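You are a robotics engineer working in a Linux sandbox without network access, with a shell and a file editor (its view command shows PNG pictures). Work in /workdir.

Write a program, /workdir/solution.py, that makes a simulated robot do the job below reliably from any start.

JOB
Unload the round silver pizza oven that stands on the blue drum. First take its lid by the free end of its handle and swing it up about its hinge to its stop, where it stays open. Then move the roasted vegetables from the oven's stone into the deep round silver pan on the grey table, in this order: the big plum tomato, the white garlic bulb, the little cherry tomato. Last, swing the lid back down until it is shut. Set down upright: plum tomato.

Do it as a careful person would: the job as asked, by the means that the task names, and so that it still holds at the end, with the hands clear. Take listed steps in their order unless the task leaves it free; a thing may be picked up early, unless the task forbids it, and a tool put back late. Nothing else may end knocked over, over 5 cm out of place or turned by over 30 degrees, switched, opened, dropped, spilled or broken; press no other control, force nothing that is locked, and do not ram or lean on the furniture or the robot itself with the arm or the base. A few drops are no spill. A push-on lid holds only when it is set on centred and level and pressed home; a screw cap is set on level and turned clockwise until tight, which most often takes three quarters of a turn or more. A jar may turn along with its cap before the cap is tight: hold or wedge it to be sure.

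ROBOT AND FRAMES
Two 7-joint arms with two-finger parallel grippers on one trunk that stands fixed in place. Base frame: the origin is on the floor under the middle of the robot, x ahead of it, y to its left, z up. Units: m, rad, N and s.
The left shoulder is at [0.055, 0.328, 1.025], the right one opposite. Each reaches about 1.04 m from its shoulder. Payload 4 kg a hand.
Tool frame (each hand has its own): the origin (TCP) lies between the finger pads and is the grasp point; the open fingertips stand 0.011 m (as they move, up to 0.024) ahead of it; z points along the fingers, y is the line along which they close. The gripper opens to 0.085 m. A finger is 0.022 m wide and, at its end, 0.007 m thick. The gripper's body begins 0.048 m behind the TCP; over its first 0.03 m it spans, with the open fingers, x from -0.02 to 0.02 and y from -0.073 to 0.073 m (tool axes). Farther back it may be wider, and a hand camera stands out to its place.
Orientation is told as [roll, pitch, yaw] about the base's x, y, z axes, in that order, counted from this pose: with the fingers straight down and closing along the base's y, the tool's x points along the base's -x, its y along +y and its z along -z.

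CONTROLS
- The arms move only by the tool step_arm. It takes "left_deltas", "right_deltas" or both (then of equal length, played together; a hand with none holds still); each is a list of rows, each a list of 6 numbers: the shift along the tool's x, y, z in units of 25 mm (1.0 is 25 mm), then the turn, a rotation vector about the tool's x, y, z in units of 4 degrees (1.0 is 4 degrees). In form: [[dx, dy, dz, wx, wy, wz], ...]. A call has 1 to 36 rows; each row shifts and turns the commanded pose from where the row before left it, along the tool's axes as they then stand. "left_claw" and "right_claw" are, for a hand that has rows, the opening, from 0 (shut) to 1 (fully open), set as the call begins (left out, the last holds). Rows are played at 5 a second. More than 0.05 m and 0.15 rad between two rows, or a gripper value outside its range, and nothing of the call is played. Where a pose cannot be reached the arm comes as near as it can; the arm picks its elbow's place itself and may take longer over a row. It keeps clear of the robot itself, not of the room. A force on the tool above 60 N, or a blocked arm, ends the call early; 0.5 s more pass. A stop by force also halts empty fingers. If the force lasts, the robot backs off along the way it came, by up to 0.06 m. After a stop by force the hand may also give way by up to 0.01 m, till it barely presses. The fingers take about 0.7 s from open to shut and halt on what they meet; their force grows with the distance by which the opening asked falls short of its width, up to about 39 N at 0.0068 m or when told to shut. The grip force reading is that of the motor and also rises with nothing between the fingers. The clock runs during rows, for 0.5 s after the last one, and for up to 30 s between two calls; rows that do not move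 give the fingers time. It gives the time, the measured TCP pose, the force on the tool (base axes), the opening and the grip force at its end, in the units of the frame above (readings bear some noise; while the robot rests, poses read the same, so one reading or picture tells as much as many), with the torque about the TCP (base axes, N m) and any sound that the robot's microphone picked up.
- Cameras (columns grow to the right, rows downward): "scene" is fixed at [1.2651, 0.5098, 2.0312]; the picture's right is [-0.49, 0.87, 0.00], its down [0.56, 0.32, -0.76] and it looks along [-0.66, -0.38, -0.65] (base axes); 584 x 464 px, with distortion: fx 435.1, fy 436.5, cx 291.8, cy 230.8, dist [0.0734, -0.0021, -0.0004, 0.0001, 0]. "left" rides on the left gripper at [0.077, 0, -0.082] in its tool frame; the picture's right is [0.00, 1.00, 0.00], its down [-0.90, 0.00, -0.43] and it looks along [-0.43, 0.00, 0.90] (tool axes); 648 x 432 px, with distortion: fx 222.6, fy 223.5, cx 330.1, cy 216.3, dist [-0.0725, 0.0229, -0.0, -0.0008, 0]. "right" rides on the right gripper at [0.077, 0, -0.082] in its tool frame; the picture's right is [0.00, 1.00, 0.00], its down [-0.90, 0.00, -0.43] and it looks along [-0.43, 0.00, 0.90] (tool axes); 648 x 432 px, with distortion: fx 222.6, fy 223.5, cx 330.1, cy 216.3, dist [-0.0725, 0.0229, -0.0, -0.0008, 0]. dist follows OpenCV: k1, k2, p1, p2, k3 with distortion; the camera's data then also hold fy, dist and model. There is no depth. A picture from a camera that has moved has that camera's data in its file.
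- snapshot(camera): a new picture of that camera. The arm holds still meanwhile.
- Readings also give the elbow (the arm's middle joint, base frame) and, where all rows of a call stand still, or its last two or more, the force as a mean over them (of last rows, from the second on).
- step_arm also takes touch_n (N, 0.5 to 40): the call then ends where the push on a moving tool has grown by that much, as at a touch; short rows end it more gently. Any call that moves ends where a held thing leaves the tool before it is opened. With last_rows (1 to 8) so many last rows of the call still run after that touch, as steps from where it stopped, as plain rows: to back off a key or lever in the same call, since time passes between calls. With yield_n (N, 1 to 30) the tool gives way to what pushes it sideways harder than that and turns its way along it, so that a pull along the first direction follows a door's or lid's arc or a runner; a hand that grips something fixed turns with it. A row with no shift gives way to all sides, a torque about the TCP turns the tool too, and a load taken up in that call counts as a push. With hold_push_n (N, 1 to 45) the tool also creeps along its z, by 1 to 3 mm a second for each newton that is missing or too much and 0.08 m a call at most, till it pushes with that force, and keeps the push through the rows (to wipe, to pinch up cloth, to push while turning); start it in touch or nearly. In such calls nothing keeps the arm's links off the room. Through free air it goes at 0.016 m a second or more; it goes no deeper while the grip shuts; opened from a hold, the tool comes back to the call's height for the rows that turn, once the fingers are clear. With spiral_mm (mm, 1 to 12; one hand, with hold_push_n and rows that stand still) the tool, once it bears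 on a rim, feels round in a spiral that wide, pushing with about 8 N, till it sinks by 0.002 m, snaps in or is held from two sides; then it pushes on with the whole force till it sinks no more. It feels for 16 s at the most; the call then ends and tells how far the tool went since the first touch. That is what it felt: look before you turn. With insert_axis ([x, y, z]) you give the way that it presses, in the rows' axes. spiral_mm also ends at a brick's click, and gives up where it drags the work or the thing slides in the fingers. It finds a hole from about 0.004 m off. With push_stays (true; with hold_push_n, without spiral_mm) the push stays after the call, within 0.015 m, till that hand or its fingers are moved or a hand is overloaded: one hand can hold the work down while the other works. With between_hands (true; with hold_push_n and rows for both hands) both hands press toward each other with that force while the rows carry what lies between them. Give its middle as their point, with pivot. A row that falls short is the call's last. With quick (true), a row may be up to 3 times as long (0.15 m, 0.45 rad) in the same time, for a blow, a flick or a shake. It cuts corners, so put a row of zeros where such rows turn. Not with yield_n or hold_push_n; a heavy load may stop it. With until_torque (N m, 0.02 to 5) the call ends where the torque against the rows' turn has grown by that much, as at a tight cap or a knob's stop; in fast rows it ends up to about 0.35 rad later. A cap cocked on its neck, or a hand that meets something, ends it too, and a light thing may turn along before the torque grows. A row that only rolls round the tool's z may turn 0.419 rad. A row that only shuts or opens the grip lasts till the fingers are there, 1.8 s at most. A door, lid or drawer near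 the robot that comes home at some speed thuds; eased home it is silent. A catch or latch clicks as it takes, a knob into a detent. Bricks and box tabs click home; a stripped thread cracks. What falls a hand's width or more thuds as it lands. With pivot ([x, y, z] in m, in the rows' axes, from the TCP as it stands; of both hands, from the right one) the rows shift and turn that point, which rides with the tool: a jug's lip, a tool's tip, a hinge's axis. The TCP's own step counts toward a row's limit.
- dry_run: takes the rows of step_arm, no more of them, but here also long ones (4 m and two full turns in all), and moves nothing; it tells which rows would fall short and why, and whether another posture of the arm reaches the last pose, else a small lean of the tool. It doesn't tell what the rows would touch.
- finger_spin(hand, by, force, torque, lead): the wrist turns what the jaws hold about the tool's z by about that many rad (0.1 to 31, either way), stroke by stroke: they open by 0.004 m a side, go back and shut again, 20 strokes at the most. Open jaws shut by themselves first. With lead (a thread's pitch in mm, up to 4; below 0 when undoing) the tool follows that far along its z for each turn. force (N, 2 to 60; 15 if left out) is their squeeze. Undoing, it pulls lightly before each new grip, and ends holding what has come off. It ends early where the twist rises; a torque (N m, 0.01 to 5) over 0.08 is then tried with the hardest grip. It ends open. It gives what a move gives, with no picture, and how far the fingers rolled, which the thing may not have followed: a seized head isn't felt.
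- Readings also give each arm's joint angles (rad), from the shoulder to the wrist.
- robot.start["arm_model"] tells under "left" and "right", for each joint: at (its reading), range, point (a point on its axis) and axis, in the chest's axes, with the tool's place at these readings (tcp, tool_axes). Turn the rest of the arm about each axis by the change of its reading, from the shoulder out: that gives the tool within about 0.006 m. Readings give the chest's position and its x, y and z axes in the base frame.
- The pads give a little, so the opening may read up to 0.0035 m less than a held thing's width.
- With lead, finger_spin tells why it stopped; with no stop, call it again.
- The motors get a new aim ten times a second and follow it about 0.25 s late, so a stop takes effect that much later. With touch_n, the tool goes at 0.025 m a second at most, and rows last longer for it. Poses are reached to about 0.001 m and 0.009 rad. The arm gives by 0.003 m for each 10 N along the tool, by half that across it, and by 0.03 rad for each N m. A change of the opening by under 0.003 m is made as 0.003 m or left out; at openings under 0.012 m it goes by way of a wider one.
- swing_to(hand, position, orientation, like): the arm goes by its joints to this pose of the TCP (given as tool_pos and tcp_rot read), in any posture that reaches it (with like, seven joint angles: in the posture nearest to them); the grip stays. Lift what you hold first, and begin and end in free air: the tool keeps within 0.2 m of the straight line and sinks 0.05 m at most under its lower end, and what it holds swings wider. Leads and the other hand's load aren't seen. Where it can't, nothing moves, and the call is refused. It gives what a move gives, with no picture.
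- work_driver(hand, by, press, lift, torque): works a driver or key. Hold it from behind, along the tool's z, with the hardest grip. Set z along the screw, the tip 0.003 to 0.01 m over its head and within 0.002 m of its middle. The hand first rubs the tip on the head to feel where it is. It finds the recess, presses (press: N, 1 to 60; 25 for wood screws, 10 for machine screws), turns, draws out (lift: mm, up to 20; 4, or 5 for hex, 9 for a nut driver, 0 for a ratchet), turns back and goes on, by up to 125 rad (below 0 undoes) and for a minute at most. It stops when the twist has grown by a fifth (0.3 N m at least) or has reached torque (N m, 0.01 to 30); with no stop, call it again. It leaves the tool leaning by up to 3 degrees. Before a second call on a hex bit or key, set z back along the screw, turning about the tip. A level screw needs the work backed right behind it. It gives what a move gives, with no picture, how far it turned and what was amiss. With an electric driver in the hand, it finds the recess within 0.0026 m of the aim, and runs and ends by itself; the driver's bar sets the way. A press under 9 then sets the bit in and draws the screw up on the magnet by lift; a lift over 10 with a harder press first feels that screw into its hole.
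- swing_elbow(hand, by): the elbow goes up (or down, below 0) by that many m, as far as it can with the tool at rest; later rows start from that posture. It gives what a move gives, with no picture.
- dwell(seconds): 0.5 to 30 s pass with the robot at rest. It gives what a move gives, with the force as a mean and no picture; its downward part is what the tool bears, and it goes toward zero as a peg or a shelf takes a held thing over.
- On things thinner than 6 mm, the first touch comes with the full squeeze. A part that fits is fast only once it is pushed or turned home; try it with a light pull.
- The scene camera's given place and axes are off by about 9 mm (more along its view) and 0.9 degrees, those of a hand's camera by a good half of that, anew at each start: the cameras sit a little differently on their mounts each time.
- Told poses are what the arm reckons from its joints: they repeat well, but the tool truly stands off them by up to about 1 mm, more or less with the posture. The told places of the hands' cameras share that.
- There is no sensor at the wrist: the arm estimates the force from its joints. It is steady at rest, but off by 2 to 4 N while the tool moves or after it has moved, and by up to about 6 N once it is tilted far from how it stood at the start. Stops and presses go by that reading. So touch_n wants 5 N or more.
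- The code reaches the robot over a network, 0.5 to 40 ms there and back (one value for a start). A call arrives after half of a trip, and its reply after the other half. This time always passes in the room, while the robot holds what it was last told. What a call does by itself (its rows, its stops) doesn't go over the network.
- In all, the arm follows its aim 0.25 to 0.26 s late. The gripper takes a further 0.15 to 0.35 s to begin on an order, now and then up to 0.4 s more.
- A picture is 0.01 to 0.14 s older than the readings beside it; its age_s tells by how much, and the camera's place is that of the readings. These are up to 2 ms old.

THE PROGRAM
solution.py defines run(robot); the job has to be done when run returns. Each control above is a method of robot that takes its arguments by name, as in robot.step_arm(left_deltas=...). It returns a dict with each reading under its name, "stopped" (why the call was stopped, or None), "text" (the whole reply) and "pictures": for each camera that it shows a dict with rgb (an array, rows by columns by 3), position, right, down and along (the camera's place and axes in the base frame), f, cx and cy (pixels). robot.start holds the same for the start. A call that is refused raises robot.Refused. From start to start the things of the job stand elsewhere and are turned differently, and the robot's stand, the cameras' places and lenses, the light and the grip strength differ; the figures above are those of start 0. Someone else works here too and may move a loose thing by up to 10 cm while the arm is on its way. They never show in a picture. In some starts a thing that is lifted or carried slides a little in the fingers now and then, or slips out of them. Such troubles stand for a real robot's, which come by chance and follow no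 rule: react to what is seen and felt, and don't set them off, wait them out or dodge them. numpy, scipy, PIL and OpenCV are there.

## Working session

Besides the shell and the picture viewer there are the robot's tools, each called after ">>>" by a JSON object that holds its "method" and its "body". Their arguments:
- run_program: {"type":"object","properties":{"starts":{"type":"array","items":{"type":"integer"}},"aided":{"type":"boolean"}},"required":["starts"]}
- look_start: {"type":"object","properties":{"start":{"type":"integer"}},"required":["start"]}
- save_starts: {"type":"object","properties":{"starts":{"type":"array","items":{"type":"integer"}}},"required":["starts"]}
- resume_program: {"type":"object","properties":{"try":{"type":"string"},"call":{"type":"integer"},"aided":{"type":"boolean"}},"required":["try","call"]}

Start 0 reads:
time: 0.0
left_tool_pos: [0.3735, 0.3354, 1.1294]
left_tcp_rot: [0.0, 0.0, 0.0]
left_contact_force: [0.0, 0.0, 0.0]
left_wrist_torque: [0.0, 0.0, 0.0]
left_finger_gap: 0.0852
left_grasp_force: 0.0
left_joint angles: [-1.861, -0.255, -1.456, 1.567, -0.255, 1.604, -2.742]
left_elbow: [0.0808, 0.2191, 1.4299]
right_tool_pos: [0.3744, -0.3355, 1.1291]
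right_tcp_rot: [-0.002, -0.004, 0.0]
right_contact_force: [0.0, 0.0, 0.0]
right_wrist_torque: [0.0, 0.0, 0.0]
right_finger_gap: 0.0852
right_grasp_force: 0.1
right_joint angles: [-1.915, -0.384, -1.332, 1.569, -0.375, 1.658, -2.576]
right_elbow: [0.1061, -0.1719, 1.4122]
chest position: [-0.0002, -0.0001, 1.0249]
chest axes: [[1.0, 0.0, 0.0], [0.0, 1.0, 0.0], [0.0, 0.0, 1.0]]
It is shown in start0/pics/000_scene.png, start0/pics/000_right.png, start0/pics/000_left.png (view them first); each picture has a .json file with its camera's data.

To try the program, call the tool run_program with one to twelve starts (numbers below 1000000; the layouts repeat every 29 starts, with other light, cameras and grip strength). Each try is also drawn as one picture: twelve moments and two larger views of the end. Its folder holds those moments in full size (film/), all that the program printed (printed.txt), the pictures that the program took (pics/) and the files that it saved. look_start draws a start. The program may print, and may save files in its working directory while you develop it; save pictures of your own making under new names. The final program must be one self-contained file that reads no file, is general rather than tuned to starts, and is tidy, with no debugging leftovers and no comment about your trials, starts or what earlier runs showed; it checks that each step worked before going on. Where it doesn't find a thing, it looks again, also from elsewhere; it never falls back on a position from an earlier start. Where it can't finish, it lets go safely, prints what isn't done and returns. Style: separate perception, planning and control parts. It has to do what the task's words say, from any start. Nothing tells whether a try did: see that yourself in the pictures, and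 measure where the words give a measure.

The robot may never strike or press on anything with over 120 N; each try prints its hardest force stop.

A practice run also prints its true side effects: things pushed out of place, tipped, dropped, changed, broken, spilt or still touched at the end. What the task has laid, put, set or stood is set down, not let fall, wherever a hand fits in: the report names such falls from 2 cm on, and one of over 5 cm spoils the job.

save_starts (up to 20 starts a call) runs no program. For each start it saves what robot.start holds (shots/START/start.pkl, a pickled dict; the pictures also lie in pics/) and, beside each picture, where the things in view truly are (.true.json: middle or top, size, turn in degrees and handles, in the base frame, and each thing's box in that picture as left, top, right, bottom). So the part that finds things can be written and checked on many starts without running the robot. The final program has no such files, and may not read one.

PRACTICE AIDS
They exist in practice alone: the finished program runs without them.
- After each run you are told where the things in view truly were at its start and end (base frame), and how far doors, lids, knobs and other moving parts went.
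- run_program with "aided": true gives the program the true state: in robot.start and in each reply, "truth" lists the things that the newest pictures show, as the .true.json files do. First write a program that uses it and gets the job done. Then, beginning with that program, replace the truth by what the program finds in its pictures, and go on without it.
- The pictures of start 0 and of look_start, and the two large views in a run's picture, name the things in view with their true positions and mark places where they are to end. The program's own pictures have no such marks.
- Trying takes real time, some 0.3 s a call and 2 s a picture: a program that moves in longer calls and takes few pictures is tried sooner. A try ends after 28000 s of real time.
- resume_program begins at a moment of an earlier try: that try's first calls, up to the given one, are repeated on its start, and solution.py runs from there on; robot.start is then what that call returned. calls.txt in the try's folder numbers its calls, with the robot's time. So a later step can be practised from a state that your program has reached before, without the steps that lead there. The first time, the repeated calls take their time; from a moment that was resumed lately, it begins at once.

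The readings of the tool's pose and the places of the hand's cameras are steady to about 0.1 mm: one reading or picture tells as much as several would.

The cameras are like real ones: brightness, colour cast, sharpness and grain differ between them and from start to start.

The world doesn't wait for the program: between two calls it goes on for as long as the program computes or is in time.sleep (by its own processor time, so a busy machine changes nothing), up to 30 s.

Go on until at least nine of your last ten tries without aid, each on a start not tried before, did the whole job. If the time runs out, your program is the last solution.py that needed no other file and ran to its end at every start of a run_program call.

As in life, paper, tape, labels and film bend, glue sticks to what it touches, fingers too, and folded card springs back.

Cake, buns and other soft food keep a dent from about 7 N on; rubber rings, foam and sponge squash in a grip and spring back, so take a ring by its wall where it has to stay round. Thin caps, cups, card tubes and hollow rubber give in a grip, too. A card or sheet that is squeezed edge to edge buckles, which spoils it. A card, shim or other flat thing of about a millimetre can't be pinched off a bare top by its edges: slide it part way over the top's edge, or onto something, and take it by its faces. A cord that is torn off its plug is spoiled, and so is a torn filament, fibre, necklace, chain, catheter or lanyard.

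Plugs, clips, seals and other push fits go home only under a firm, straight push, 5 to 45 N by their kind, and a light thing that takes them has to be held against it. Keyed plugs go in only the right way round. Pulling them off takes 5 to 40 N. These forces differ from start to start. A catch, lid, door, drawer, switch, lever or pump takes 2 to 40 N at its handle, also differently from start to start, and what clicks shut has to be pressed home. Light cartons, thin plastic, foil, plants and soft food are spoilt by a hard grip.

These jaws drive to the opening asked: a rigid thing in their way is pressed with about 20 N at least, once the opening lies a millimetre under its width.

```bash
cd /workdir; ls -laR . | head -50; cat start0/pics/*.json; nproc; free -g; python3 -c "import numpy, scipy, cv2, PIL; print(numpy.__version__, scipy.__version__, cv2.__version__, PIL.__version__)"; python3 --version; pip list 2>/dev/null
```

```text
.:
total 16
drwxr-xr-x  4 agent agent 4096 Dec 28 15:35 .
drwxr-xr-x 22 root  root  4096 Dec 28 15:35 ..
drwxr-xr-x  2 agent agent 4096 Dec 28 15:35 pics
drwxr-xr-x  3 agent agent 4096 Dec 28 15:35 start0

./pics:
total 8
drwxr-xr-x 2 agent agent 4096 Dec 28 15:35 .
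drwxr-xr-x 4 agent agent 4096 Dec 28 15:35 ..

./start0:
total 12
drwxr-xr-x 3 agent agent 4096 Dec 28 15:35 .
drwxr-xr-x 4 agent agent 4096 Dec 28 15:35 ..
drwxr-xr-x 2 agent agent 4096 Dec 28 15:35 pics

./start0/pics:
total 1052
drwxr-xr-x 2 agent agent   4096 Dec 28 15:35 .
drwxr-xr-x 3 agent agent   4096 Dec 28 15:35 ..
-rw-r--r-- 1 agent agent    274 Jan  1  1970 000_left.json
-rw-r--r-- 1 agent agent 356471 Jan  1  1970 000_left.png
-rw-r--r-- 1 agent agent    273 Jan  1  1970 000_right.json
-rw-r--r-- 1 agent agent 323370 Jan  1  1970 000_right.png
-rw-r--r-- 1 agent agent    276 Jan  1  1970 000_scene.json
-rw-r--r-- 1 agent agent 371463 Jan  1  1970 000_scene.png
{"position": [0.2966, 0.3348, 1.2112], "right": [-0.0008, 1.0, -0.0011], "down": [0.9025, 0.0011, 0.4308], "along": [0.4308, -0.0007, -0.9025], "f": 222.6, "cx": 330.1, "cy": 216.3, "fy": 223.5, "dist": [-0.0725, 0.0229, -0.0, -0.0008, 0], "model": "radial", "age_s": 0.041}{"position": [0.2979, -0.3348, 1.21], "right": [-0.0007, 1.0, -0.0018], "down": [0.9015, 0.0014, 0.4328], "along": [0.4328, -0.0014, -0.9015], "f": 222.6, "cx": 330.1, "cy": 216.3, "fy": 223.5, "dist": [-0.0725, 0.0229, -0.0, -0.0008, 0], "model": "radial", "age_s": 0.022}{"position": [1.2651, 0.5098, 2.0312], "right": [-0.4941, 0.8694, 0.0], "down": [0.5619, 0.3193, -0.7631], "along": [-0.6634, -0.377, -0.6463], "f": 435.1, "cx": 291.8, "cy": 230.8, "fy": 436.5, "dist": [0.0734, -0.0021, -0.0004, 0.0001, 0], "model": "radial", "age_s": 0.014}2
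               total        used        free      shared  buff/cache   available
Mem:               3           0           3           0           0           3
Swap:              0           0           0
2.3.5 1.16.1 4.12.0 12.3.0
Python 3.13.15
```

View /workdir/start0/pics/000_scene.png

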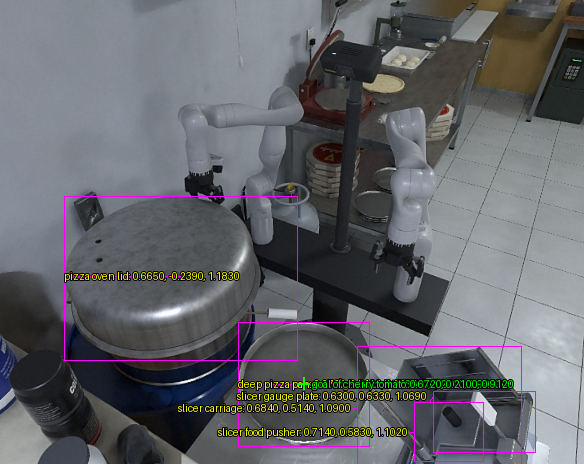

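View /workdir/start0/pics/000_right.png

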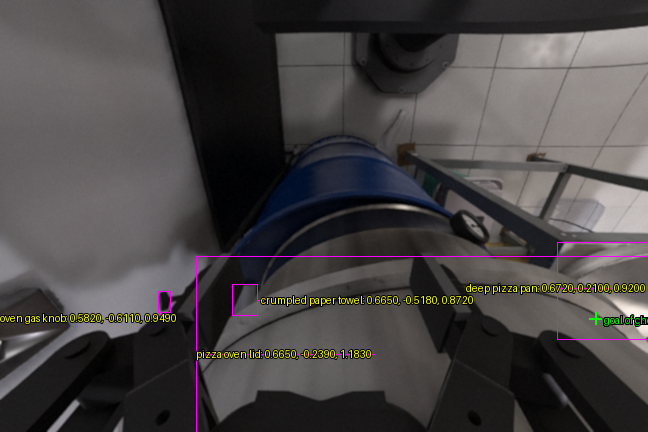

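View /workdir/start0/pics/000_left.png

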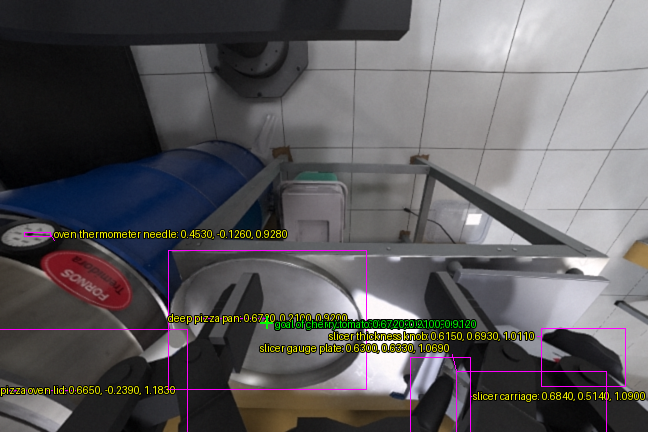

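>>> {"method": "save_starts", "body": {"starts": [0,1,2,3,4,5,6,7,8,9,10,11,12,13,14,15,16,17,18,19]}}

```text
shots/0: start.pkl, pics/000_scene.true.json, pics/000_right.true.json, pics/000_left.true.json
shots/1: start.pkl, pics/000_scene.true.json, pics/000_right.true.json, pics/000_left.true.json
shots/2: start.pkl, pics/000_scene.true.json, pics/000_right.true.json, pics/000_left.true.json
shots/3: start.pkl, pics/000_scene.true.json, pics/000_right.true.json, pics/000_left.true.json
shots/4: start.pkl, pics/000_scene.true.json, pics/000_right.true.json, pics/000_left.true.json
shots/5: start.pkl, pics/000_scene.true.json, pics/000_right.true.json, pics/000_left.true.json
shots/6: start.pkl, pics/000_scene.true.json, pics/000_right.true.json, pics/000_left.true.json
shots/7: start.pkl, pics/000_scene.true.json, pics/000_right.true.json, pics/000_left.true.json
shots/8: start.pkl, pics/000_scene.true.json, pics/000_right.true.json, pics/000_left.true.json
shots/9: start.pkl, pics/000_scene.true.json, pics/000_right.true.json, pics/000_left.true.json
shots/10: start.pkl, pics/000_scene.true.json, pics/000_right.true.json, pics/000_left.true.json
shots/11: start.pkl, pics/000_scene.true.json, pics/000_right.true.json, pics/000_left.true.json
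shots/12: start.pkl, pics/000_scene.true.json, pics/000_right.true.json, pics/000_left.true.json
shots/13: start.pkl, pics/000_scene.true.json, pics/000_right.true.json, pics/000_left.true.json
shots/14: start.pkl, pics/000_scene.true.json, pics/000_right.true.json, pics/000_left.true.json
shots/15: start.pkl, pics/000_scene.true.json, pics/000_right.true.json, pics/000_left.true.json
shots/16: start.pkl, pics/000_scene.true.json, pics/000_right.true.json, pics/000_left.true.json
shots/17: start.pkl, pics/000_scene.true.json, pics/000_right.true.json, pics/000_left.true.json
shots/18: start.pkl, pics/000_scene.true.json, pics/000_right.true.json, pics/000_left.true.json
shots/19: start.pkl, pics/000_scene.true.json, pics/000_right.true.json, pics/000_left.true.json
```

```bash
cd /workdir; ls -R shots/0; cat shots/0/pics/*.true.json; python3 -c "
import pickle,pprint
d=pickle.load(open('shots/0/start.pkl','rb'))
for k,v in d.items():
    if k=='pictures':
        for c,p in v.items(): print(c,{a:(b if a!='rgb' else b.shape) for a,b in p.items()})
    else: print(k,':',v)
"
```

```text
shots/0:
pics
start.pkl

shots/0/pics:
000_left.json
000_left.png
000_left.true.json
000_right.json
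000_right.png
000_right.true.json
000_scene.json
000_scene.png
000_scene.true.json
{"time_s": 0.0, "things": [{"name": "pizza oven lid", "centre": [0.665, -0.239, 1.183], "handles": [[0.583, 0.089, 1.03]], "moves": "turns", "axis": [0.8, 0.6, 0.0], "pivot": [0.829, -0.463, 1.073], "now": -0.0, "shut_open": [0.0, 58.0], "box": [-24, 329, 187, 456]}, {"name": "deep pizza pan", "centre": [0.672, 0.21, 0.92], "size": [0.36, 0.351, 0.031], "yaw": -145.0, "tilt": 0, "foot_top_z": [0.905, 0.936], "box": [168, 250, 366, 389]}, {"name": "oven thermometer needle", "centre": [0.453, -0.126, 0.928], "moves": "turns", "axis": [0.83, -0.46, -0.31], "pivot": [0.466, -0.135, 0.924], "now": 13.0, "shut_open": [0.0, 250.0], "box": [24, 232, 50, 236]}, {"name": "slicer carriage", "centre": [0.684, 0.514, 1.09], "handles": [[0.69, 0.477, 1.043]], "moves": "slides", "axis": [1.0, 0.0, 0.0], "now": 0.0, "shut_open": [0.0, 0.13], "box": [410, 357, 470, 436]}, {"name": "oven gas knob", "centre": [0.582, -0.611, 0.949], "handles": [[0.581, -0.612, 0.95]], "moves": "turns", "axis": [-0.31, -0.67, 0.67], "pivot": [0.595, -0.582, 0.92], "now": -0.0, "shut_open": [0.0, 180.0]}, {"name": "slicer gauge plate", "centre": [0.63, 0.633, 1.069], "moves": "slides", "axis": [0.0, 0.73, -0.68], "now": 0.0, "shut_open": [0.0, 0.008], "box": [456, 371, 606, 442]}, {"name": "slicer food pusher", "centre": [0.714, 0.583, 1.102], "handles": [[0.7, 0.576, 1.123]], "moves": "slides", "axis": [0.0, -0.73, 0.68], "now": -0.0, "shut_open": [0.0, 0.15]}, {"name": "crumpled paper towel", "centre": [0.665, -0.518, 0.872], "corners": [[0.723, -0.501, 0.868], [0.614, -0.485, 0.869], [0.607, -0.536, 0.869], [0.715, -0.552, 0.869]], "top_z": 0.878, "own_corners": [[0.614, -0.485, 0.869], [0.607, -0.536, 0.869], [0.715, -0.552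, 0.869], [0.723, -0.501, 0.868]], "lies_open": 0.99}, {"name": "slicer thickness knob", "centre": [0.615, 0.693, 1.011], "handles": [[0.615, 0.694, 1.01]], "moves": "turns", "axis": [0.0, -0.73, 0.68], "pivot": [0.615, 0.697, 1.007], "now": 0.0, "shut_open": [0.0, 180.0], "box": [541, 328, 625, 386]}]}{"time_s": 0.0, "things": [{"name": "pizza oven lid", "centre": [0.665, -0.239, 1.183], "handles": [[0.583, 0.089, 1.03]], "moves": "turns", "axis": [0.8, 0.6, 0.0], "pivot": [0.829, -0.463, 1.073], "now": -0.0, "shut_open": [0.0, 58.0], "box": [196, 256, 682, 454]}, {"name": "deep pizza pan", "centre": [0.672, 0.21, 0.92], "size": [0.36, 0.351, 0.031], "yaw": -145.0, "tilt": 0, "foot_top_z": [0.905, 0.936], "box": [557, 242, 664, 339]}, {"name": "oven thermometer needle", "centre": [0.453, -0.126, 0.928], "moves": "turns", "axis": [0.83, -0.46, -0.31], "pivot": [0.466, -0.135, 0.924], "now": 13.0, "shut_open": [0.0, 250.0]}, {"name": "slicer carriage", "centre": [0.684, 0.514, 1.09], "handles": [[0.69, 0.477, 1.043]], "moves": "slides", "axis": [1.0, 0.0, 0.0], "now": 0.0, "shut_open": [0.0, 0.13]}, {"name": "oven gas knob", "centre": [0.582, -0.611, 0.949], "handles": [[0.581, -0.612, 0.95]], "moves": "turns", "axis": [-0.31, -0.67, 0.67], "pivot": [0.595, -0.582, 0.92], "now": -0.0, "shut_open": [0.0, 180.0], "box": [158, 291, 170, 312]}, {"name": "slicer gauge plate", "centre": [0.63, 0.633, 1.069], "moves": "slides", "axis": [0.0, 0.73, -0.68], "now": 0.0, "shut_open": [0.0, 0.008]}, {"name": "slicer food pusher", "centre": [0.714, 0.583, 1.102], "handles": [[0.7, 0.576, 1.123]], "moves": "slides", "axis": [0.0, -0.73, 0.68], "now": -0.0, "shut_open": [0.0, 0.15]}, {"name": "crumpled paper towel", "centre": [0.665, -0.518, 0.872], "corners": [[0.723, -0.501, 0.868], [0.614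, -0.485, 0.869], [0.607, -0.536, 0.869], [0.715, -0.552, 0.869]], "top_z": 0.878, "own_corners": [[0.614, -0.485, 0.869], [0.607, -0.536, 0.869], [0.715, -0.552, 0.869], [0.723, -0.501, 0.868]], "lies_open": 0.99, "box": [232, 284, 257, 315]}, {"name": "slicer thickness knob", "centre": [0.615, 0.693, 1.011], "handles": [[0.615, 0.694, 1.01]], "moves": "turns", "axis": [0.0, -0.73, 0.68], "pivot": [0.615, 0.697, 1.007], "now": 0.0, "shut_open": [0.0, 180.0]}]}{"time_s": 0.0, "things": [{"name": "pizza oven lid", "centre": [0.665, -0.239, 1.183], "handles": [[0.583, 0.089, 1.03]], "moves": "turns", "axis": [0.8, 0.6, 0.0], "pivot": [0.829, -0.463, 1.073], "now": -0.0, "shut_open": [0.0, 58.0], "box": [64, 196, 297, 360]}, {"name": "deep pizza pan", "centre": [0.672, 0.21, 0.92], "size": [0.36, 0.351, 0.031], "yaw": -145.0, "tilt": 0, "foot_top_z": [0.905, 0.936], "box": [238, 322, 369, 446]}, {"name": "oven thermometer needle", "centre": [0.453, -0.126, 0.928], "moves": "turns", "axis": [0.83, -0.46, -0.31], "pivot": [0.466, -0.135, 0.924], "now": 13.0, "shut_open": [0.0, 250.0]}, {"name": "slicer carriage", "centre": [0.684, 0.514, 1.09], "handles": [[0.69, 0.477, 1.043]], "moves": "slides", "axis": [1.0, 0.0, 0.0], "now": 0.0, "shut_open": [0.0, 0.13], "box": [357, 346, 521, 469]}, {"name": "oven gas knob", "centre": [0.582, -0.611, 0.949], "handles": [[0.581, -0.612, 0.95]], "moves": "turns", "axis": [-0.31, -0.67, 0.67], "pivot": [0.595, -0.582, 0.92], "now": -0.0, "shut_open": [0.0, 180.0]}, {"name": "slicer gauge plate", "centre": [0.63, 0.633, 1.069], "moves": "slides", "axis": [0.0, 0.73, -0.68], "now": 0.0, "shut_open": [0.0, 0.008], "box": [433, 391, 535, 452]}, {"name": "slicer food pusher", "centre": [0.714, 0.583, 1.102], "handles": [[0.7, 0.576, 1.123]], "moves":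 "slides", "axis": [0.0, -0.73, 0.68], "now": -0.0, "shut_open": [0.0, 0.15], "box": [414, 402, 483, 461]}, {"name": "crumpled paper towel", "centre": [0.665, -0.518, 0.872], "corners": [[0.723, -0.501, 0.868], [0.614, -0.485, 0.869], [0.607, -0.536, 0.869], [0.715, -0.552, 0.869]], "top_z": 0.878, "own_corners": [[0.614, -0.485, 0.869], [0.607, -0.536, 0.869], [0.715, -0.552, 0.869], [0.723, -0.501, 0.868]], "lies_open": 0.99}, {"name": "slicer thickness knob", "centre": [0.615, 0.693, 1.011], "handles": [[0.615, 0.694, 1.01]], "moves": "turns", "axis": [0.0, -0.73, 0.68], "pivot": [0.615, 0.697, 1.007], "now": 0.0, "shut_open": [0.0, 180.0]}]}stopped : None
text : time: 0.0
left_tool_pos: [0.3735, 0.3354, 1.1294]
left_tcp_rot: [0.0, 0.0, 0.0]
left_contact_force: [0.0, 0.0, 0.0]
left_wrist_torque: [0.0, 0.0, 0.0]
left_finger_gap: 0.0852
left_grasp_force: 0.0
left_joint angles: [-1.861, -0.255, -1.456, 1.567, -0.255, 1.604, -2.742]
left_elbow: [0.0808, 0.2191, 1.4299]
right_tool_pos: [0.3744, -0.3355, 1.1291]
right_tcp_rot: [-0.002, -0.004, 0.0]
right_contact_force: [0.0, 0.0, 0.0]
right_wrist_torque: [0.0, 0.0, 0.0]
right_finger_gap: 0.0852
right_grasp_force: 0.1
right_joint angles: [-1.915, -0.384, -1.332, 1.569, -0.375, 1.658, -2.576]
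right_elbow: [0.1061, -0.1719, 1.4122]
chest position: [-0.0002, -0.0001, 1.0249]
chest axes: [[1.0, 0.0, 0.0], [0.0, 1.0, 0.0], [0.0, 0.0, 1.0]]
time : 0.0
left_tool_pos : [0.3735, 0.3354, 1.1294]
left_tcp_rot : [0.0, 0.0, 0.0]
left_contact_force : [0.0, 0.0, 0.0]
left_wrist_torque : [0.0, 0.0, 0.0]
left_finger_gap : 0.0852
left_grasp_force : 0.0
left_joint angles : [-1.861, -0.255, -1.456, 1.567, -0.255, 1.604, -2.742]
left_elbow : [0.0808, 0.2191, 1.4299]
right_tool_pos : [0.3744, -0.3355, 1.1291]
right_tcp_rot : [-0.002, -0.004, 0.0]
right_contact_force : [0.0, 0.0, 0.0]
right_wrist_torque : [0.0, 0.0, 0.0]
right_finger_gap : 0.0852
right_grasp_force : 0.1
right_joint angles : [-1.915, -0.384, -1.332, 1.569, -0.375, 1.658, -2.576]
right_elbow : [0.1061, -0.1719, 1.4122]
chest position : [-0.0002, -0.0001, 1.0249]
chest axes : [[1.0, 0.0, 0.0], [0.0, 1.0, 0.0], [0.0, 0.0, 1.0]]
scene {'position': array([1.2651, 0.5098, 2.0312]), 'right': array([-0.4941,  0.8694,  0.    ]), 'down': array([ 0.5619,  0.3193, -0.7631]), 'along': array([-0.6634, -0.377 , -0.6463]), 'f': 435.1, 'cx': 291.8, 'cy': 230.8, 'fy': 436.5, 'dist': array([ 0.0734, -0.0021, -0.0004,  0.0001,  0.    ]), 'model': 'radial', 'age_s': 0.014, 'rgb': (464, 584, 3)}
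right {'position': array([ 0.2979, -0.3348,  1.21  ]), 'right': array([-7.0e-04,  1.0e+00, -1.8e-03]), 'down': array([0.9015, 0.0014, 0.4328]), 'along': array([ 0.4328, -0.0014, -0.9015]), 'f': 222.6, 'cx': 330.1, 'cy': 216.3, 'fy': 223.5, 'dist': array([-0.0725,  0.0229, -0.    , -0.0008,  0.    ]), 'model': 'radial', 'age_s': 0.022, 'rgb': (432, 648, 3)}
left {'position': array([0.2966, 0.3348, 1.2112]), 'right': array([-8.0e-04,  1.0e+00, -1.1e-03]), 'down': array([0.9025, 0.0011, 0.4308]), 'along': array([ 4.308e-01, -7.000e-04, -9.025e-01]), 'f': 222.6, 'cx': 330.1, 'cy': 216.3, 'fy': 223.5, 'dist': array([-0.0725,  0.0229, -0.    , -0.0008,  0.    ]), 'model': 'radial', 'age_s': 0.041, 'rgb': (432, 648, 3)}
arm_model : {'left': {'at': [-1.86, -0.25534, -1.45526, 1.56713, -0.25412, 1.60326, -2.74121], 'range': [[-3.05433, 3.05433], [-2.19911, 2.19911], [-3.05433, 3.05433], [0.03491, 2.53073], [-3.05433, 3.05433], [-2.04204, 2.04204], [-3.05433, 3.05433]], 'point': [[0.06, 0.33, -0.1284], [0.0548, 0.3285, 0.0], [0.0639, 0.2757, 0.2036], [0.0815, 0.2191, 0.4055], [0.2758, 0.2946, 0.4107], [0.3734, 0.3357, 0.4142], [0.3735, 0.3355, 0.2468]], 'axis': [[0.0, 0.0, -1.0], [-0.9585, -0.2851, 0.0], [0.072, -0.242, 0.9676], [-0.3846, 0.8883, 0.2508], [0.9205, 0.3893, 0.0327], [-0.3895, 0.921, -0.0004], [0.0003, -0.0003, -1.0]], 'slides': [False, False, False, False, False, False, False], 'tcp': [0.3735, 0.3355, 0.1047], 'tool_axes': [[-1.0, 0.0003, -0.0003], [0.0003, 1.0, -0.0003], [0.0003, -0.0003, -1.0]]}, 'right': {'at': [-1.91445, -0.38467, -1.33204, 1.56905, -0.37507, 1.65824, -2.57646], 'range': [[-3.05433, 3.05433], [-2.19911, 2.19911], [-3.05433, 3.05433], [0.03491, 2.53073], [-3.05433, 3.05433], [-2.04204, 2.04204], [-3.05433, 3.05433]], 'point': [[0.06, -0.33, -0.1284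], [0.0549, -0.3282, 0.0], [0.0755, -0.2517, 0.195], [0.1055, -0.1725, 0.3877], [0.2842, -0.2787, 0.4042], [0.3734, -0.3351, 0.4138], [0.3739, -0.3352, 0.2463]], 'axis': [[0.0, 0.0, 1.0], [0.9415, -0.337, 0.0], [-0.1265, -0.3533, -0.9269], [0.5262, 0.7682, -0.3646], [-0.8411, 0.5332, -0.0904], [0.5354, 0.8446, 0.0003], [-0.0028, 0.0014, 1.0]], 'slides': [False, False, False, False, False, False, False], 'tcp': [0.3743, -0.3354, 0.1043], 'tool_axes': [[-1.0, -0.0001, -0.0028], [-0.0001, 1.0, -0.0014], [0.0028, -0.0014, -1.0]]}}
```

```bash
cd /workdir; cat > tab.py <<'E'
import json,glob,pickle,sys,numpy as np
for s in sorted(int(p.split('/')[1]) for p in glob.glob('shots/*')):
    t={x['name']:x for x in json.load(open(f'shots/{s}/pics/000_scene.true.json'))['things']}
    d=pickle.load(open(f'shots/{s}/start.pkl','rb'))
    l=t['pizza oven lid'];p=t['deep pizza pan']
    c=d['pictures']['scene']
    print(s,'lid',l['centre'],'h',l['handles'],'ax',l['axis'],'pv',l['pivot'],l['shut_open'],'pan',p['centre'],p['size'],'cam',c['position'],c['rgb'].shape,c['f'],d['left_tool_pos'],d['right_tool_pos'],d['chest position'], len(t))
E
python3 tab.py
python3 -c "
from PIL import Image
for k in range(2):
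    W=Image.new('RGB',(584*4,464*3))
    for i in range(12):
        s=k*12+i
        if s>19: break
        W.paste(Image.open(f'shots/{s}/pics/000_scene.png'),((i%4)*584,(i//4)*464))
    W.save(f'/tmp/m{k}.png')
"
```

```text
0 lid [0.665, -0.239, 1.183] h [[0.583, 0.089, 1.03]] ax [0.8, 0.6, 0.0] pv [0.829, -0.463, 1.073] [0.0, 58.0] pan [0.672, 0.21, 0.92] [0.36, 0.351, 0.031] cam [1.2651 0.5098 2.0312] (464, 584, 3) 435.1 [0.3735, 0.3354, 1.1294] [0.3744, -0.3355, 1.1291] [-0.0002, -0.0001, 1.0249] 9
1 lid [0.615, -0.189, 1.183] h [[0.533, 0.139, 1.03]] ax [0.8, 0.6, 0.0] pv [0.779, -0.413, 1.073] [0.0, 58.0] pan [0.646, 0.255, 0.92] [0.36, 0.351, 0.031] cam [1.5185 0.6275 2.1528] (464, 584, 3) 553.9 [0.3742, 0.3353, 1.13] [0.4725, -0.4859, 1.1295] [-0.0, -0.0, 1.0249] 7
2 lid [0.665, -0.189, 1.183] h [[0.583, 0.139, 1.03]] ax [0.8, 0.6, 0.0] pv [0.829, -0.413, 1.073] [0.0, 58.0] pan [0.651, 0.263, 0.92] [0.36, 0.351, 0.031] cam [0.1895 0.7708 2.0324] (464, 584, 3) 323.9 [0.3732, 0.3353, 1.1295] [0.3736, -0.3355, 1.1291] [-0.0002, 0.0001, 1.0247] 7
3 lid [0.835, 0.139, 1.183] h [[0.917, -0.189, 1.03]] ax [-0.8, -0.6, 0.0] pv [0.671, 0.363, 1.073] [0.0, 58.0] pan [0.897, -0.252, 0.92] [0.36, 0.351, 0.031] cam [ 0.76   -0.8478  2.1412] (464, 584, 3) 400.0 [0.4723, 0.486, 1.1301] [0.4989, -0.3352, 1.1298] [0.0001, 0.0, 1.0249] 14
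4 lid [0.615, -0.189, 1.183] h [[0.533, 0.139, 1.03]] ax [0.8, 0.6, 0.0] pv [0.779, -0.413, 1.073] [0.0, 58.0] pan [0.512, 0.217, 0.92] [0.36, 0.351, 0.031] cam [1.7159 0.1614 2.1473] (464, 584, 3) 605.2 [0.3735, 0.3354, 1.1293] [0.4728, -0.4861, 1.1299] [-0.0001, 0.0, 1.0249] 7
5 lid [0.665, -0.239, 1.183] h [[0.583, 0.089, 1.03]] ax [0.8, 0.6, 0.0] pv [0.829, -0.463, 1.073] [0.0, 58.0] pan [0.695, 0.262, 0.92] [0.36, 0.351, 0.031] cam [ 1.6957 -0.288   2.0985] (464, 584, 3) 550.8 [0.3736, 0.3353, 1.1296] [0.3735, -0.3355, 1.1293] [0.0001, 0.0001, 1.0247] 9
6 lid [0.665, -0.239, 1.183] h [[0.583, 0.089, 1.03]] ax [0.8, 0.6, 0.0] pv [0.829, -0.463, 1.073] [0.0, 58.0] pan [0.638, 0.208, 0.92] [0.36, 0.351, 0.031] cam [ 0.9226 -0.0453  2.3373] (464, 584, 3) 583.1 [0.3738, 0.3345, 1.1288] [0.3741, -0.335, 1.1294] [0.0002, 0.0001, 1.0249] 8
7 lid [0.615, -0.289, 1.183] h [[0.533, 0.039, 1.03]] ax [0.8, 0.6, 0.0] pv [0.779, -0.513, 1.073] [0.0, 58.0] pan [0.575, 0.131, 0.92] [0.36, 0.351, 0.031] cam [0.7618 0.5139 2.1418] (464, 584, 3) 449.3 [0.3741, 0.3357, 1.1299] [0.3536, -0.4432, 1.1295] [-0.0001, 0.0, 1.0248] 8
8 lid [0.715, -0.239, 1.183] h [[0.633, 0.089, 1.03]] ax [0.8, 0.6, 0.0] pv [0.879, -0.463, 1.073] [0.0, 58.0] pan [0.706, 0.206, 0.92] [0.36, 0.351, 0.031] cam [ 0.9174 -0.0758  2.3264] (464, 584, 3) 578.9 [0.3735, 0.3354, 1.1293] [0.3738, -0.3353, 1.1294] [-0.0, -0.0, 1.0249] 7
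9 lid [0.852, -0.053, 1.183] h [[0.561, 0.122, 1.03]] ax [0.14, 0.99, 0.0] pv [1.126, -0.095, 1.073] [0.0, 58.0] pan [0.586, 0.258, 0.92] [0.36, 0.351, 0.031] cam [ 0.7595 -0.0824  2.3106] (464, 584, 3) 611.3 [0.3745, 0.3352, 1.1296] [0.3735, -0.3354, 1.1291] [0.0, -0.0, 1.0247] 9
10 lid [0.665, -0.239, 1.183] h [[0.583, 0.089, 1.03]] ax [0.8, 0.6, 0.0] pv [0.829, -0.463, 1.073] [0.0, 58.0] pan [0.65, 0.22, 0.92] [0.36, 0.351, 0.031] cam [0.2628 0.1938 2.324 ] (464, 584, 3) 500.0 [0.3734, 0.3353, 1.1289] [0.3741, -0.335, 1.1294] [-0.0001, -0.0002, 1.0248] 9
11 lid [0.615, -0.189, 1.183] h [[0.533, 0.139, 1.03]] ax [0.8, 0.6, 0.0] pv [0.779, -0.413, 1.073] [0.0, 58.0] pan [0.596, 0.27, 0.92] [0.36, 0.351, 0.031] cam [ 1.7719 -0.1257  2.1424] (464, 584, 3) 577.2 [0.3733, 0.3358, 1.1292] [0.4732, -0.4858, 1.1297] [0.0001, -0.0001, 1.0247] 7
12 lid [0.665, -0.289, 1.183] h [[0.583, 0.039, 1.03]] ax [0.8, 0.6, 0.0] pv [0.829, -0.513, 1.073] [0.0, 58.0] pan [0.682, 0.151, 0.92] [0.36, 0.351, 0.031] cam [ 0.9796 -0.085   2.331 ] (464, 584, 3) 527.5 [0.3734, 0.3359, 1.1295] [0.3742, -0.3348, 1.1291] [0.0001, 0.0, 1.0246] 7
13 lid [0.665, -0.239, 1.183] h [[0.583, 0.089, 1.03]] ax [0.8, 0.6, 0.0] pv [0.829, -0.463, 1.073] [0.0, 58.0] pan [0.766, 0.201, 0.92] [0.36, 0.351, 0.031] cam [ 0.8025 -0.2869  2.2923] (464, 584, 3) 611.3 [0.3734, 0.3357, 1.1293] [0.3737, -0.3353, 1.1296] [0.0002, 0.0, 1.0248] 9
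14 lid [0.715, -0.239, 1.183] h [[0.633, 0.089, 1.03]] ax [0.8, 0.6, 0.0] pv [0.879, -0.463, 1.073] [0.0, 58.0] pan [0.695, 0.21, 0.92] [0.36, 0.351, 0.031] cam [0.8279 0.3715 2.3151] (464, 584, 3) 563.8 [0.3734, 0.3356, 1.1296] [0.3746, -0.3358, 1.1296] [0.0001, 0.0001, 1.0247] 7
15 lid [0.615, -0.239, 1.183] h [[0.533, 0.089, 1.03]] ax [0.8, 0.6, 0.0] pv [0.779, -0.463, 1.073] [0.0, 58.0] pan [0.565, 0.212, 0.92] [0.36, 0.351, 0.031] cam [ 0.9198 -0.1234  2.29  ] (464, 584, 3) 586.1 [0.3728, 0.335, 1.1288] [0.3545, -0.4431, 1.1292] [-0.0, 0.0, 1.0247] 8
16 lid [0.665, -0.189, 1.183] h [[0.583, 0.139, 1.03]] ax [0.8, 0.6, 0.0] pv [0.829, -0.413, 1.073] [0.0, 58.0] pan [0.633, 0.295, 0.92] [0.36, 0.351, 0.031] cam [ 2.1398 -0.1596  2.1947] (464, 584, 3) 611.3 [0.3731, 0.3349, 1.1288] [0.374, -0.3354, 1.1292] [0.0001, -0.0, 1.0246] 7
17 lid [0.715, -0.239, 1.183] h [[0.633, 0.089, 1.03]] ax [0.8, 0.6, 0.0] pv [0.879, -0.463, 1.073] [0.0, 58.0] pan [0.67, 0.232, 0.92] [0.36, 0.351, 0.031] cam [0.9551 0.1969 2.2975] (464, 584, 3) 575.9 [0.3735, 0.3355, 1.1292] [0.3742, -0.3353, 1.1296] [0.0, -0.0, 1.0247] 7
18 lid [0.715, -0.239, 1.183] h [[0.633, 0.089, 1.03]] ax [0.8, 0.6, 0.0] pv [0.879, -0.463, 1.073] [0.0, 58.0] pan [0.704, 0.22, 0.92] [0.36, 0.351, 0.031] cam [1.5018 1.3673 2.2574] (464, 584, 3) 611.3 [0.3735, 0.3359, 1.1291] [0.3737, -0.3354, 1.1294] [0.0002, -0.0002, 1.0248] 7
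19 lid [0.615, -0.239, 1.183] h [[0.533, 0.089, 1.03]] ax [0.8, 0.6, 0.0] pv [0.779, -0.463, 1.073] [0.0, 58.0] pan [0.652, 0.199, 0.92] [0.36, 0.351, 0.031] cam [-0.027  -0.5517  2.0108] (464, 584, 3) 573.4 [0.3744, 0.3352, 1.1294] [0.3546, -0.4428, 1.1293] [0.0001, -0.0001, 1.0248] 8
```

View /tmp/m0.png

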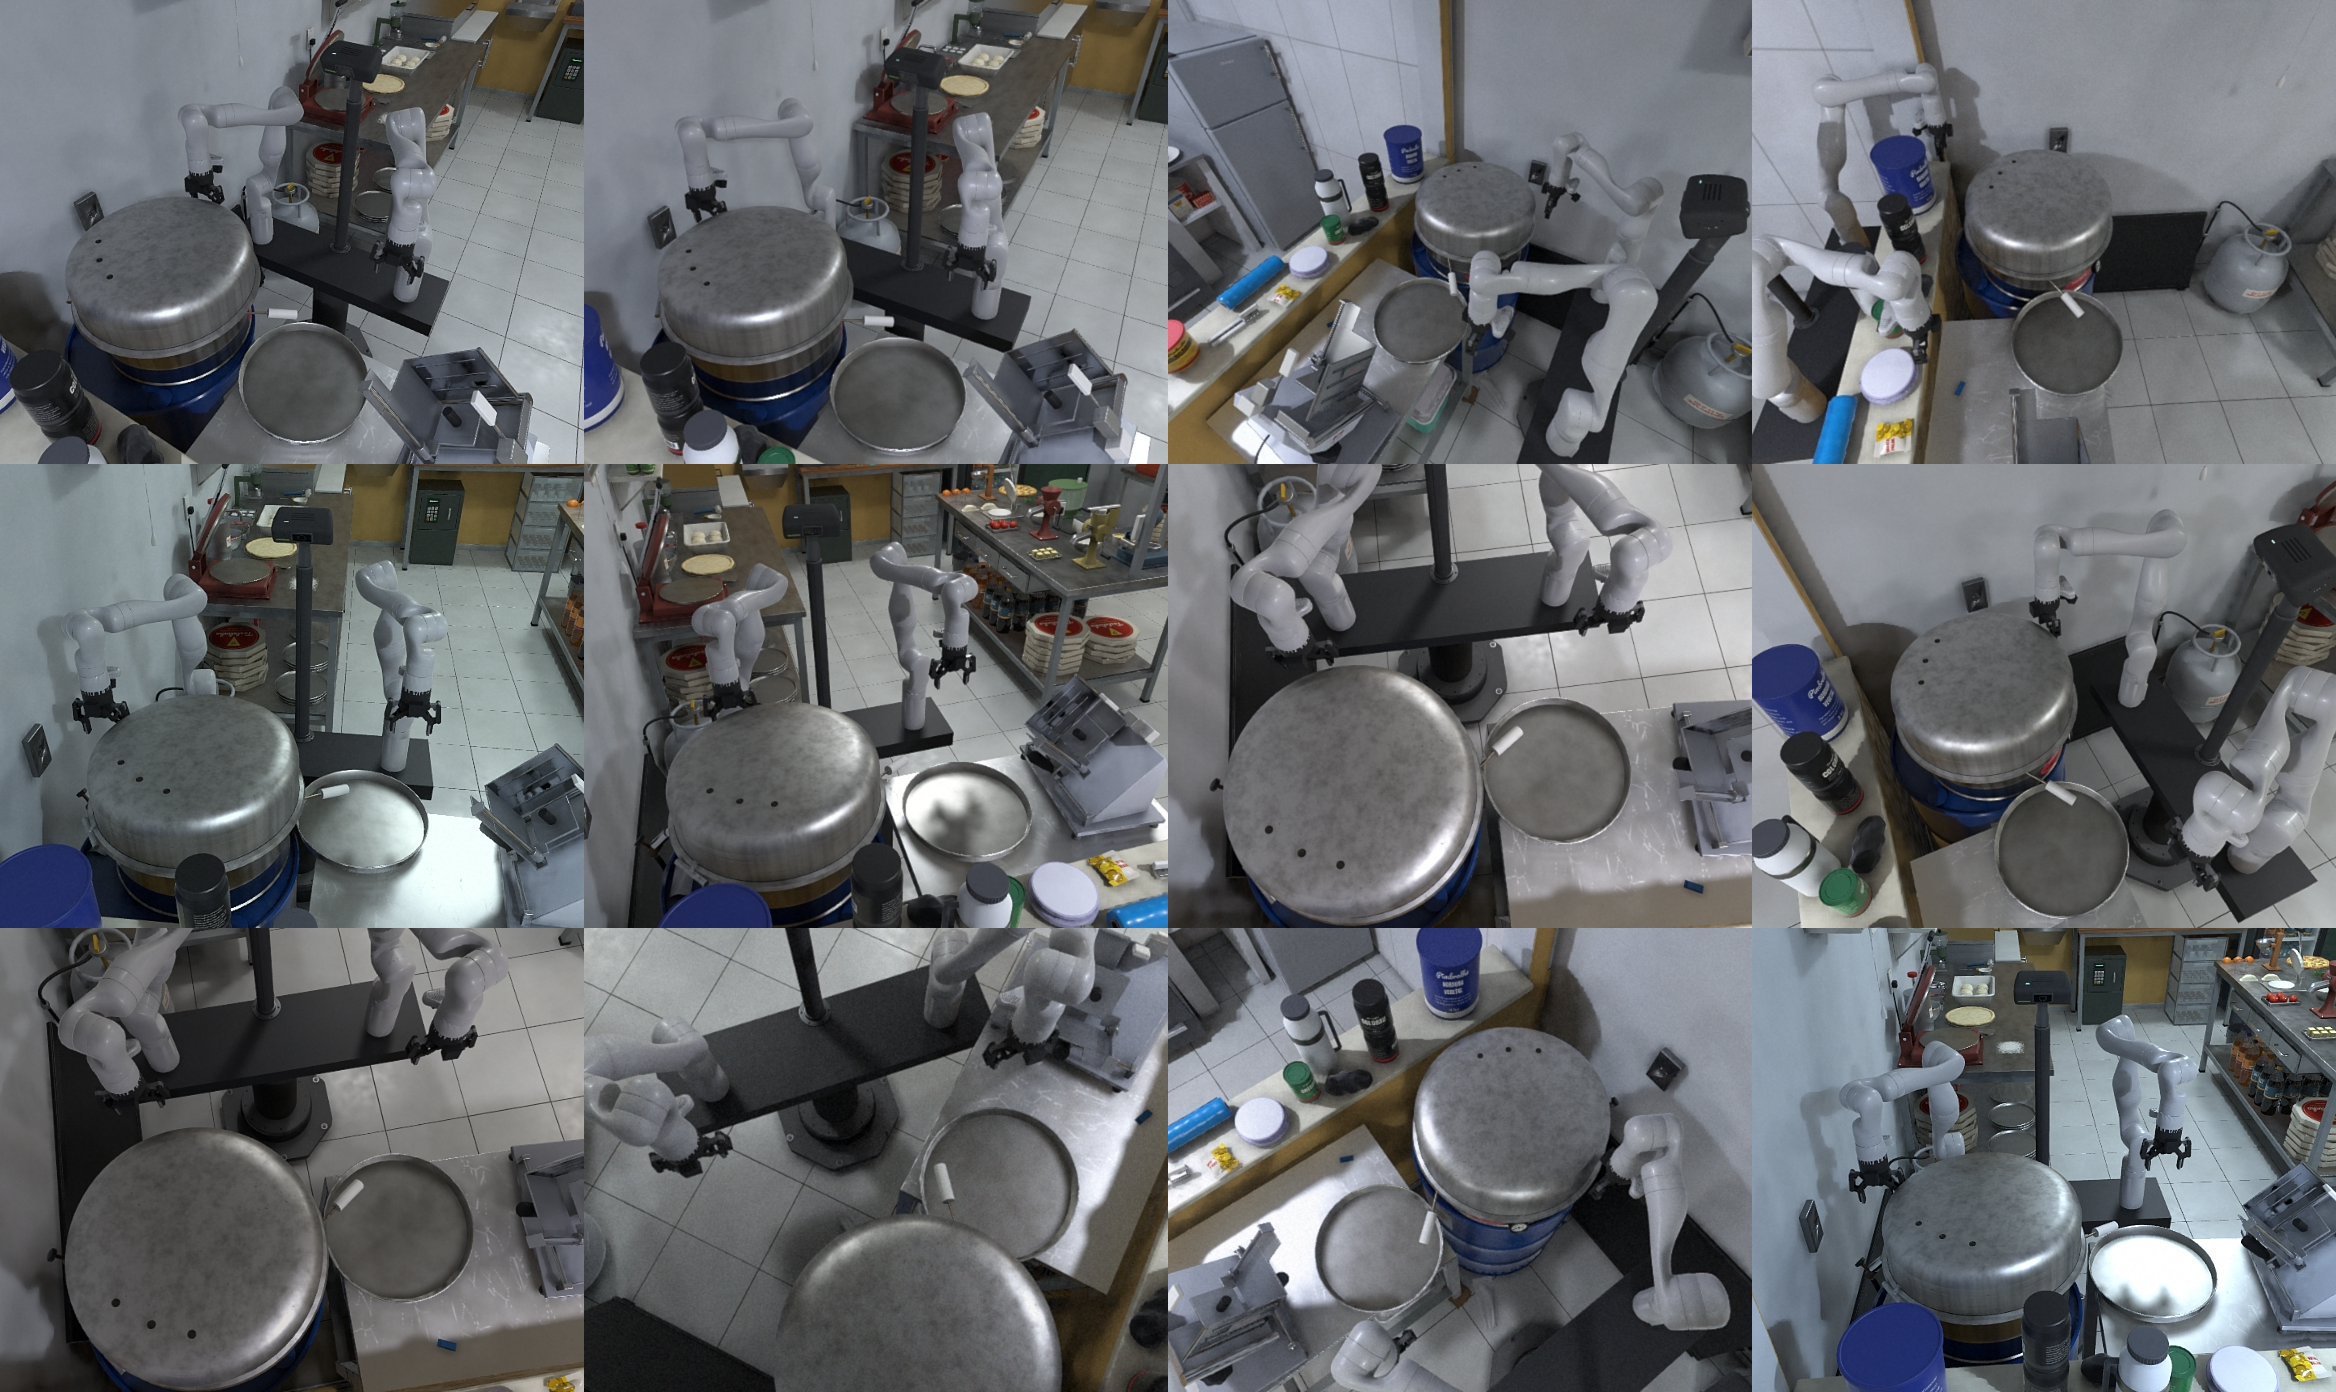

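>>> {"method": "save_starts", "body": {"starts": [20,21,22,23,24,25,26,27,28,29,30,31,32,33,38,61,67,90,96,119]}}

```text
shots/20: start.pkl, pics/000_scene.true.json, pics/000_right.true.json, pics/000_left.true.json
shots/21: start.pkl, pics/000_scene.true.json, pics/000_right.true.json, pics/000_left.true.json
shots/22: start.pkl, pics/000_scene.true.json, pics/000_right.true.json, pics/000_left.true.json
shots/23: start.pkl, pics/000_scene.true.json, pics/000_right.true.json, pics/000_left.true.json
shots/24: start.pkl, pics/000_scene.true.json, pics/000_right.true.json, pics/000_left.true.json
shots/25: start.pkl, pics/000_scene.true.json, pics/000_right.true.json, pics/000_left.true.json
shots/26: start.pkl, pics/000_scene.true.json, pics/000_right.true.json, pics/000_left.true.json
shots/27: start.pkl, pics/000_scene.true.json, pics/000_right.true.json, pics/000_left.true.json
shots/28: start.pkl, pics/000_scene.true.json, pics/000_right.true.json, pics/000_left.true.json
shots/29: start.pkl, pics/000_scene.true.json, pics/000_right.true.json, pics/000_left.true.json
shots/30: start.pkl, pics/000_scene.true.json, pics/000_right.true.json, pics/000_left.true.json
shots/31: start.pkl, pics/000_scene.true.json, pics/000_right.true.json, pics/000_left.true.json
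shots/32: start.pkl, pics/000_scene.true.json, pics/000_right.true.json, pics/000_left.true.json
shots/33: start.pkl, pics/000_scene.true.json, pics/000_right.true.json, pics/000_left.true.json
shots/38: start.pkl, pics/000_scene.true.json, pics/000_right.true.json, pics/000_left.true.json
shots/61: start.pkl, pics/000_scene.true.json, pics/000_right.true.json, pics/000_left.true.json
shots/67: start.pkl, pics/000_scene.true.json, pics/000_right.true.json, pics/000_left.true.json
shots/90: start.pkl, pics/000_scene.true.json, pics/000_right.true.json, pics/000_left.true.json
shots/96: start.pkl, pics/000_scene.true.json, pics/000_right.true.json, pics/000_left.true.json
shots/119: start.pkl, pics/000_scene.true.json, pics/000_right.true.json, pics/000_left.true.json
```

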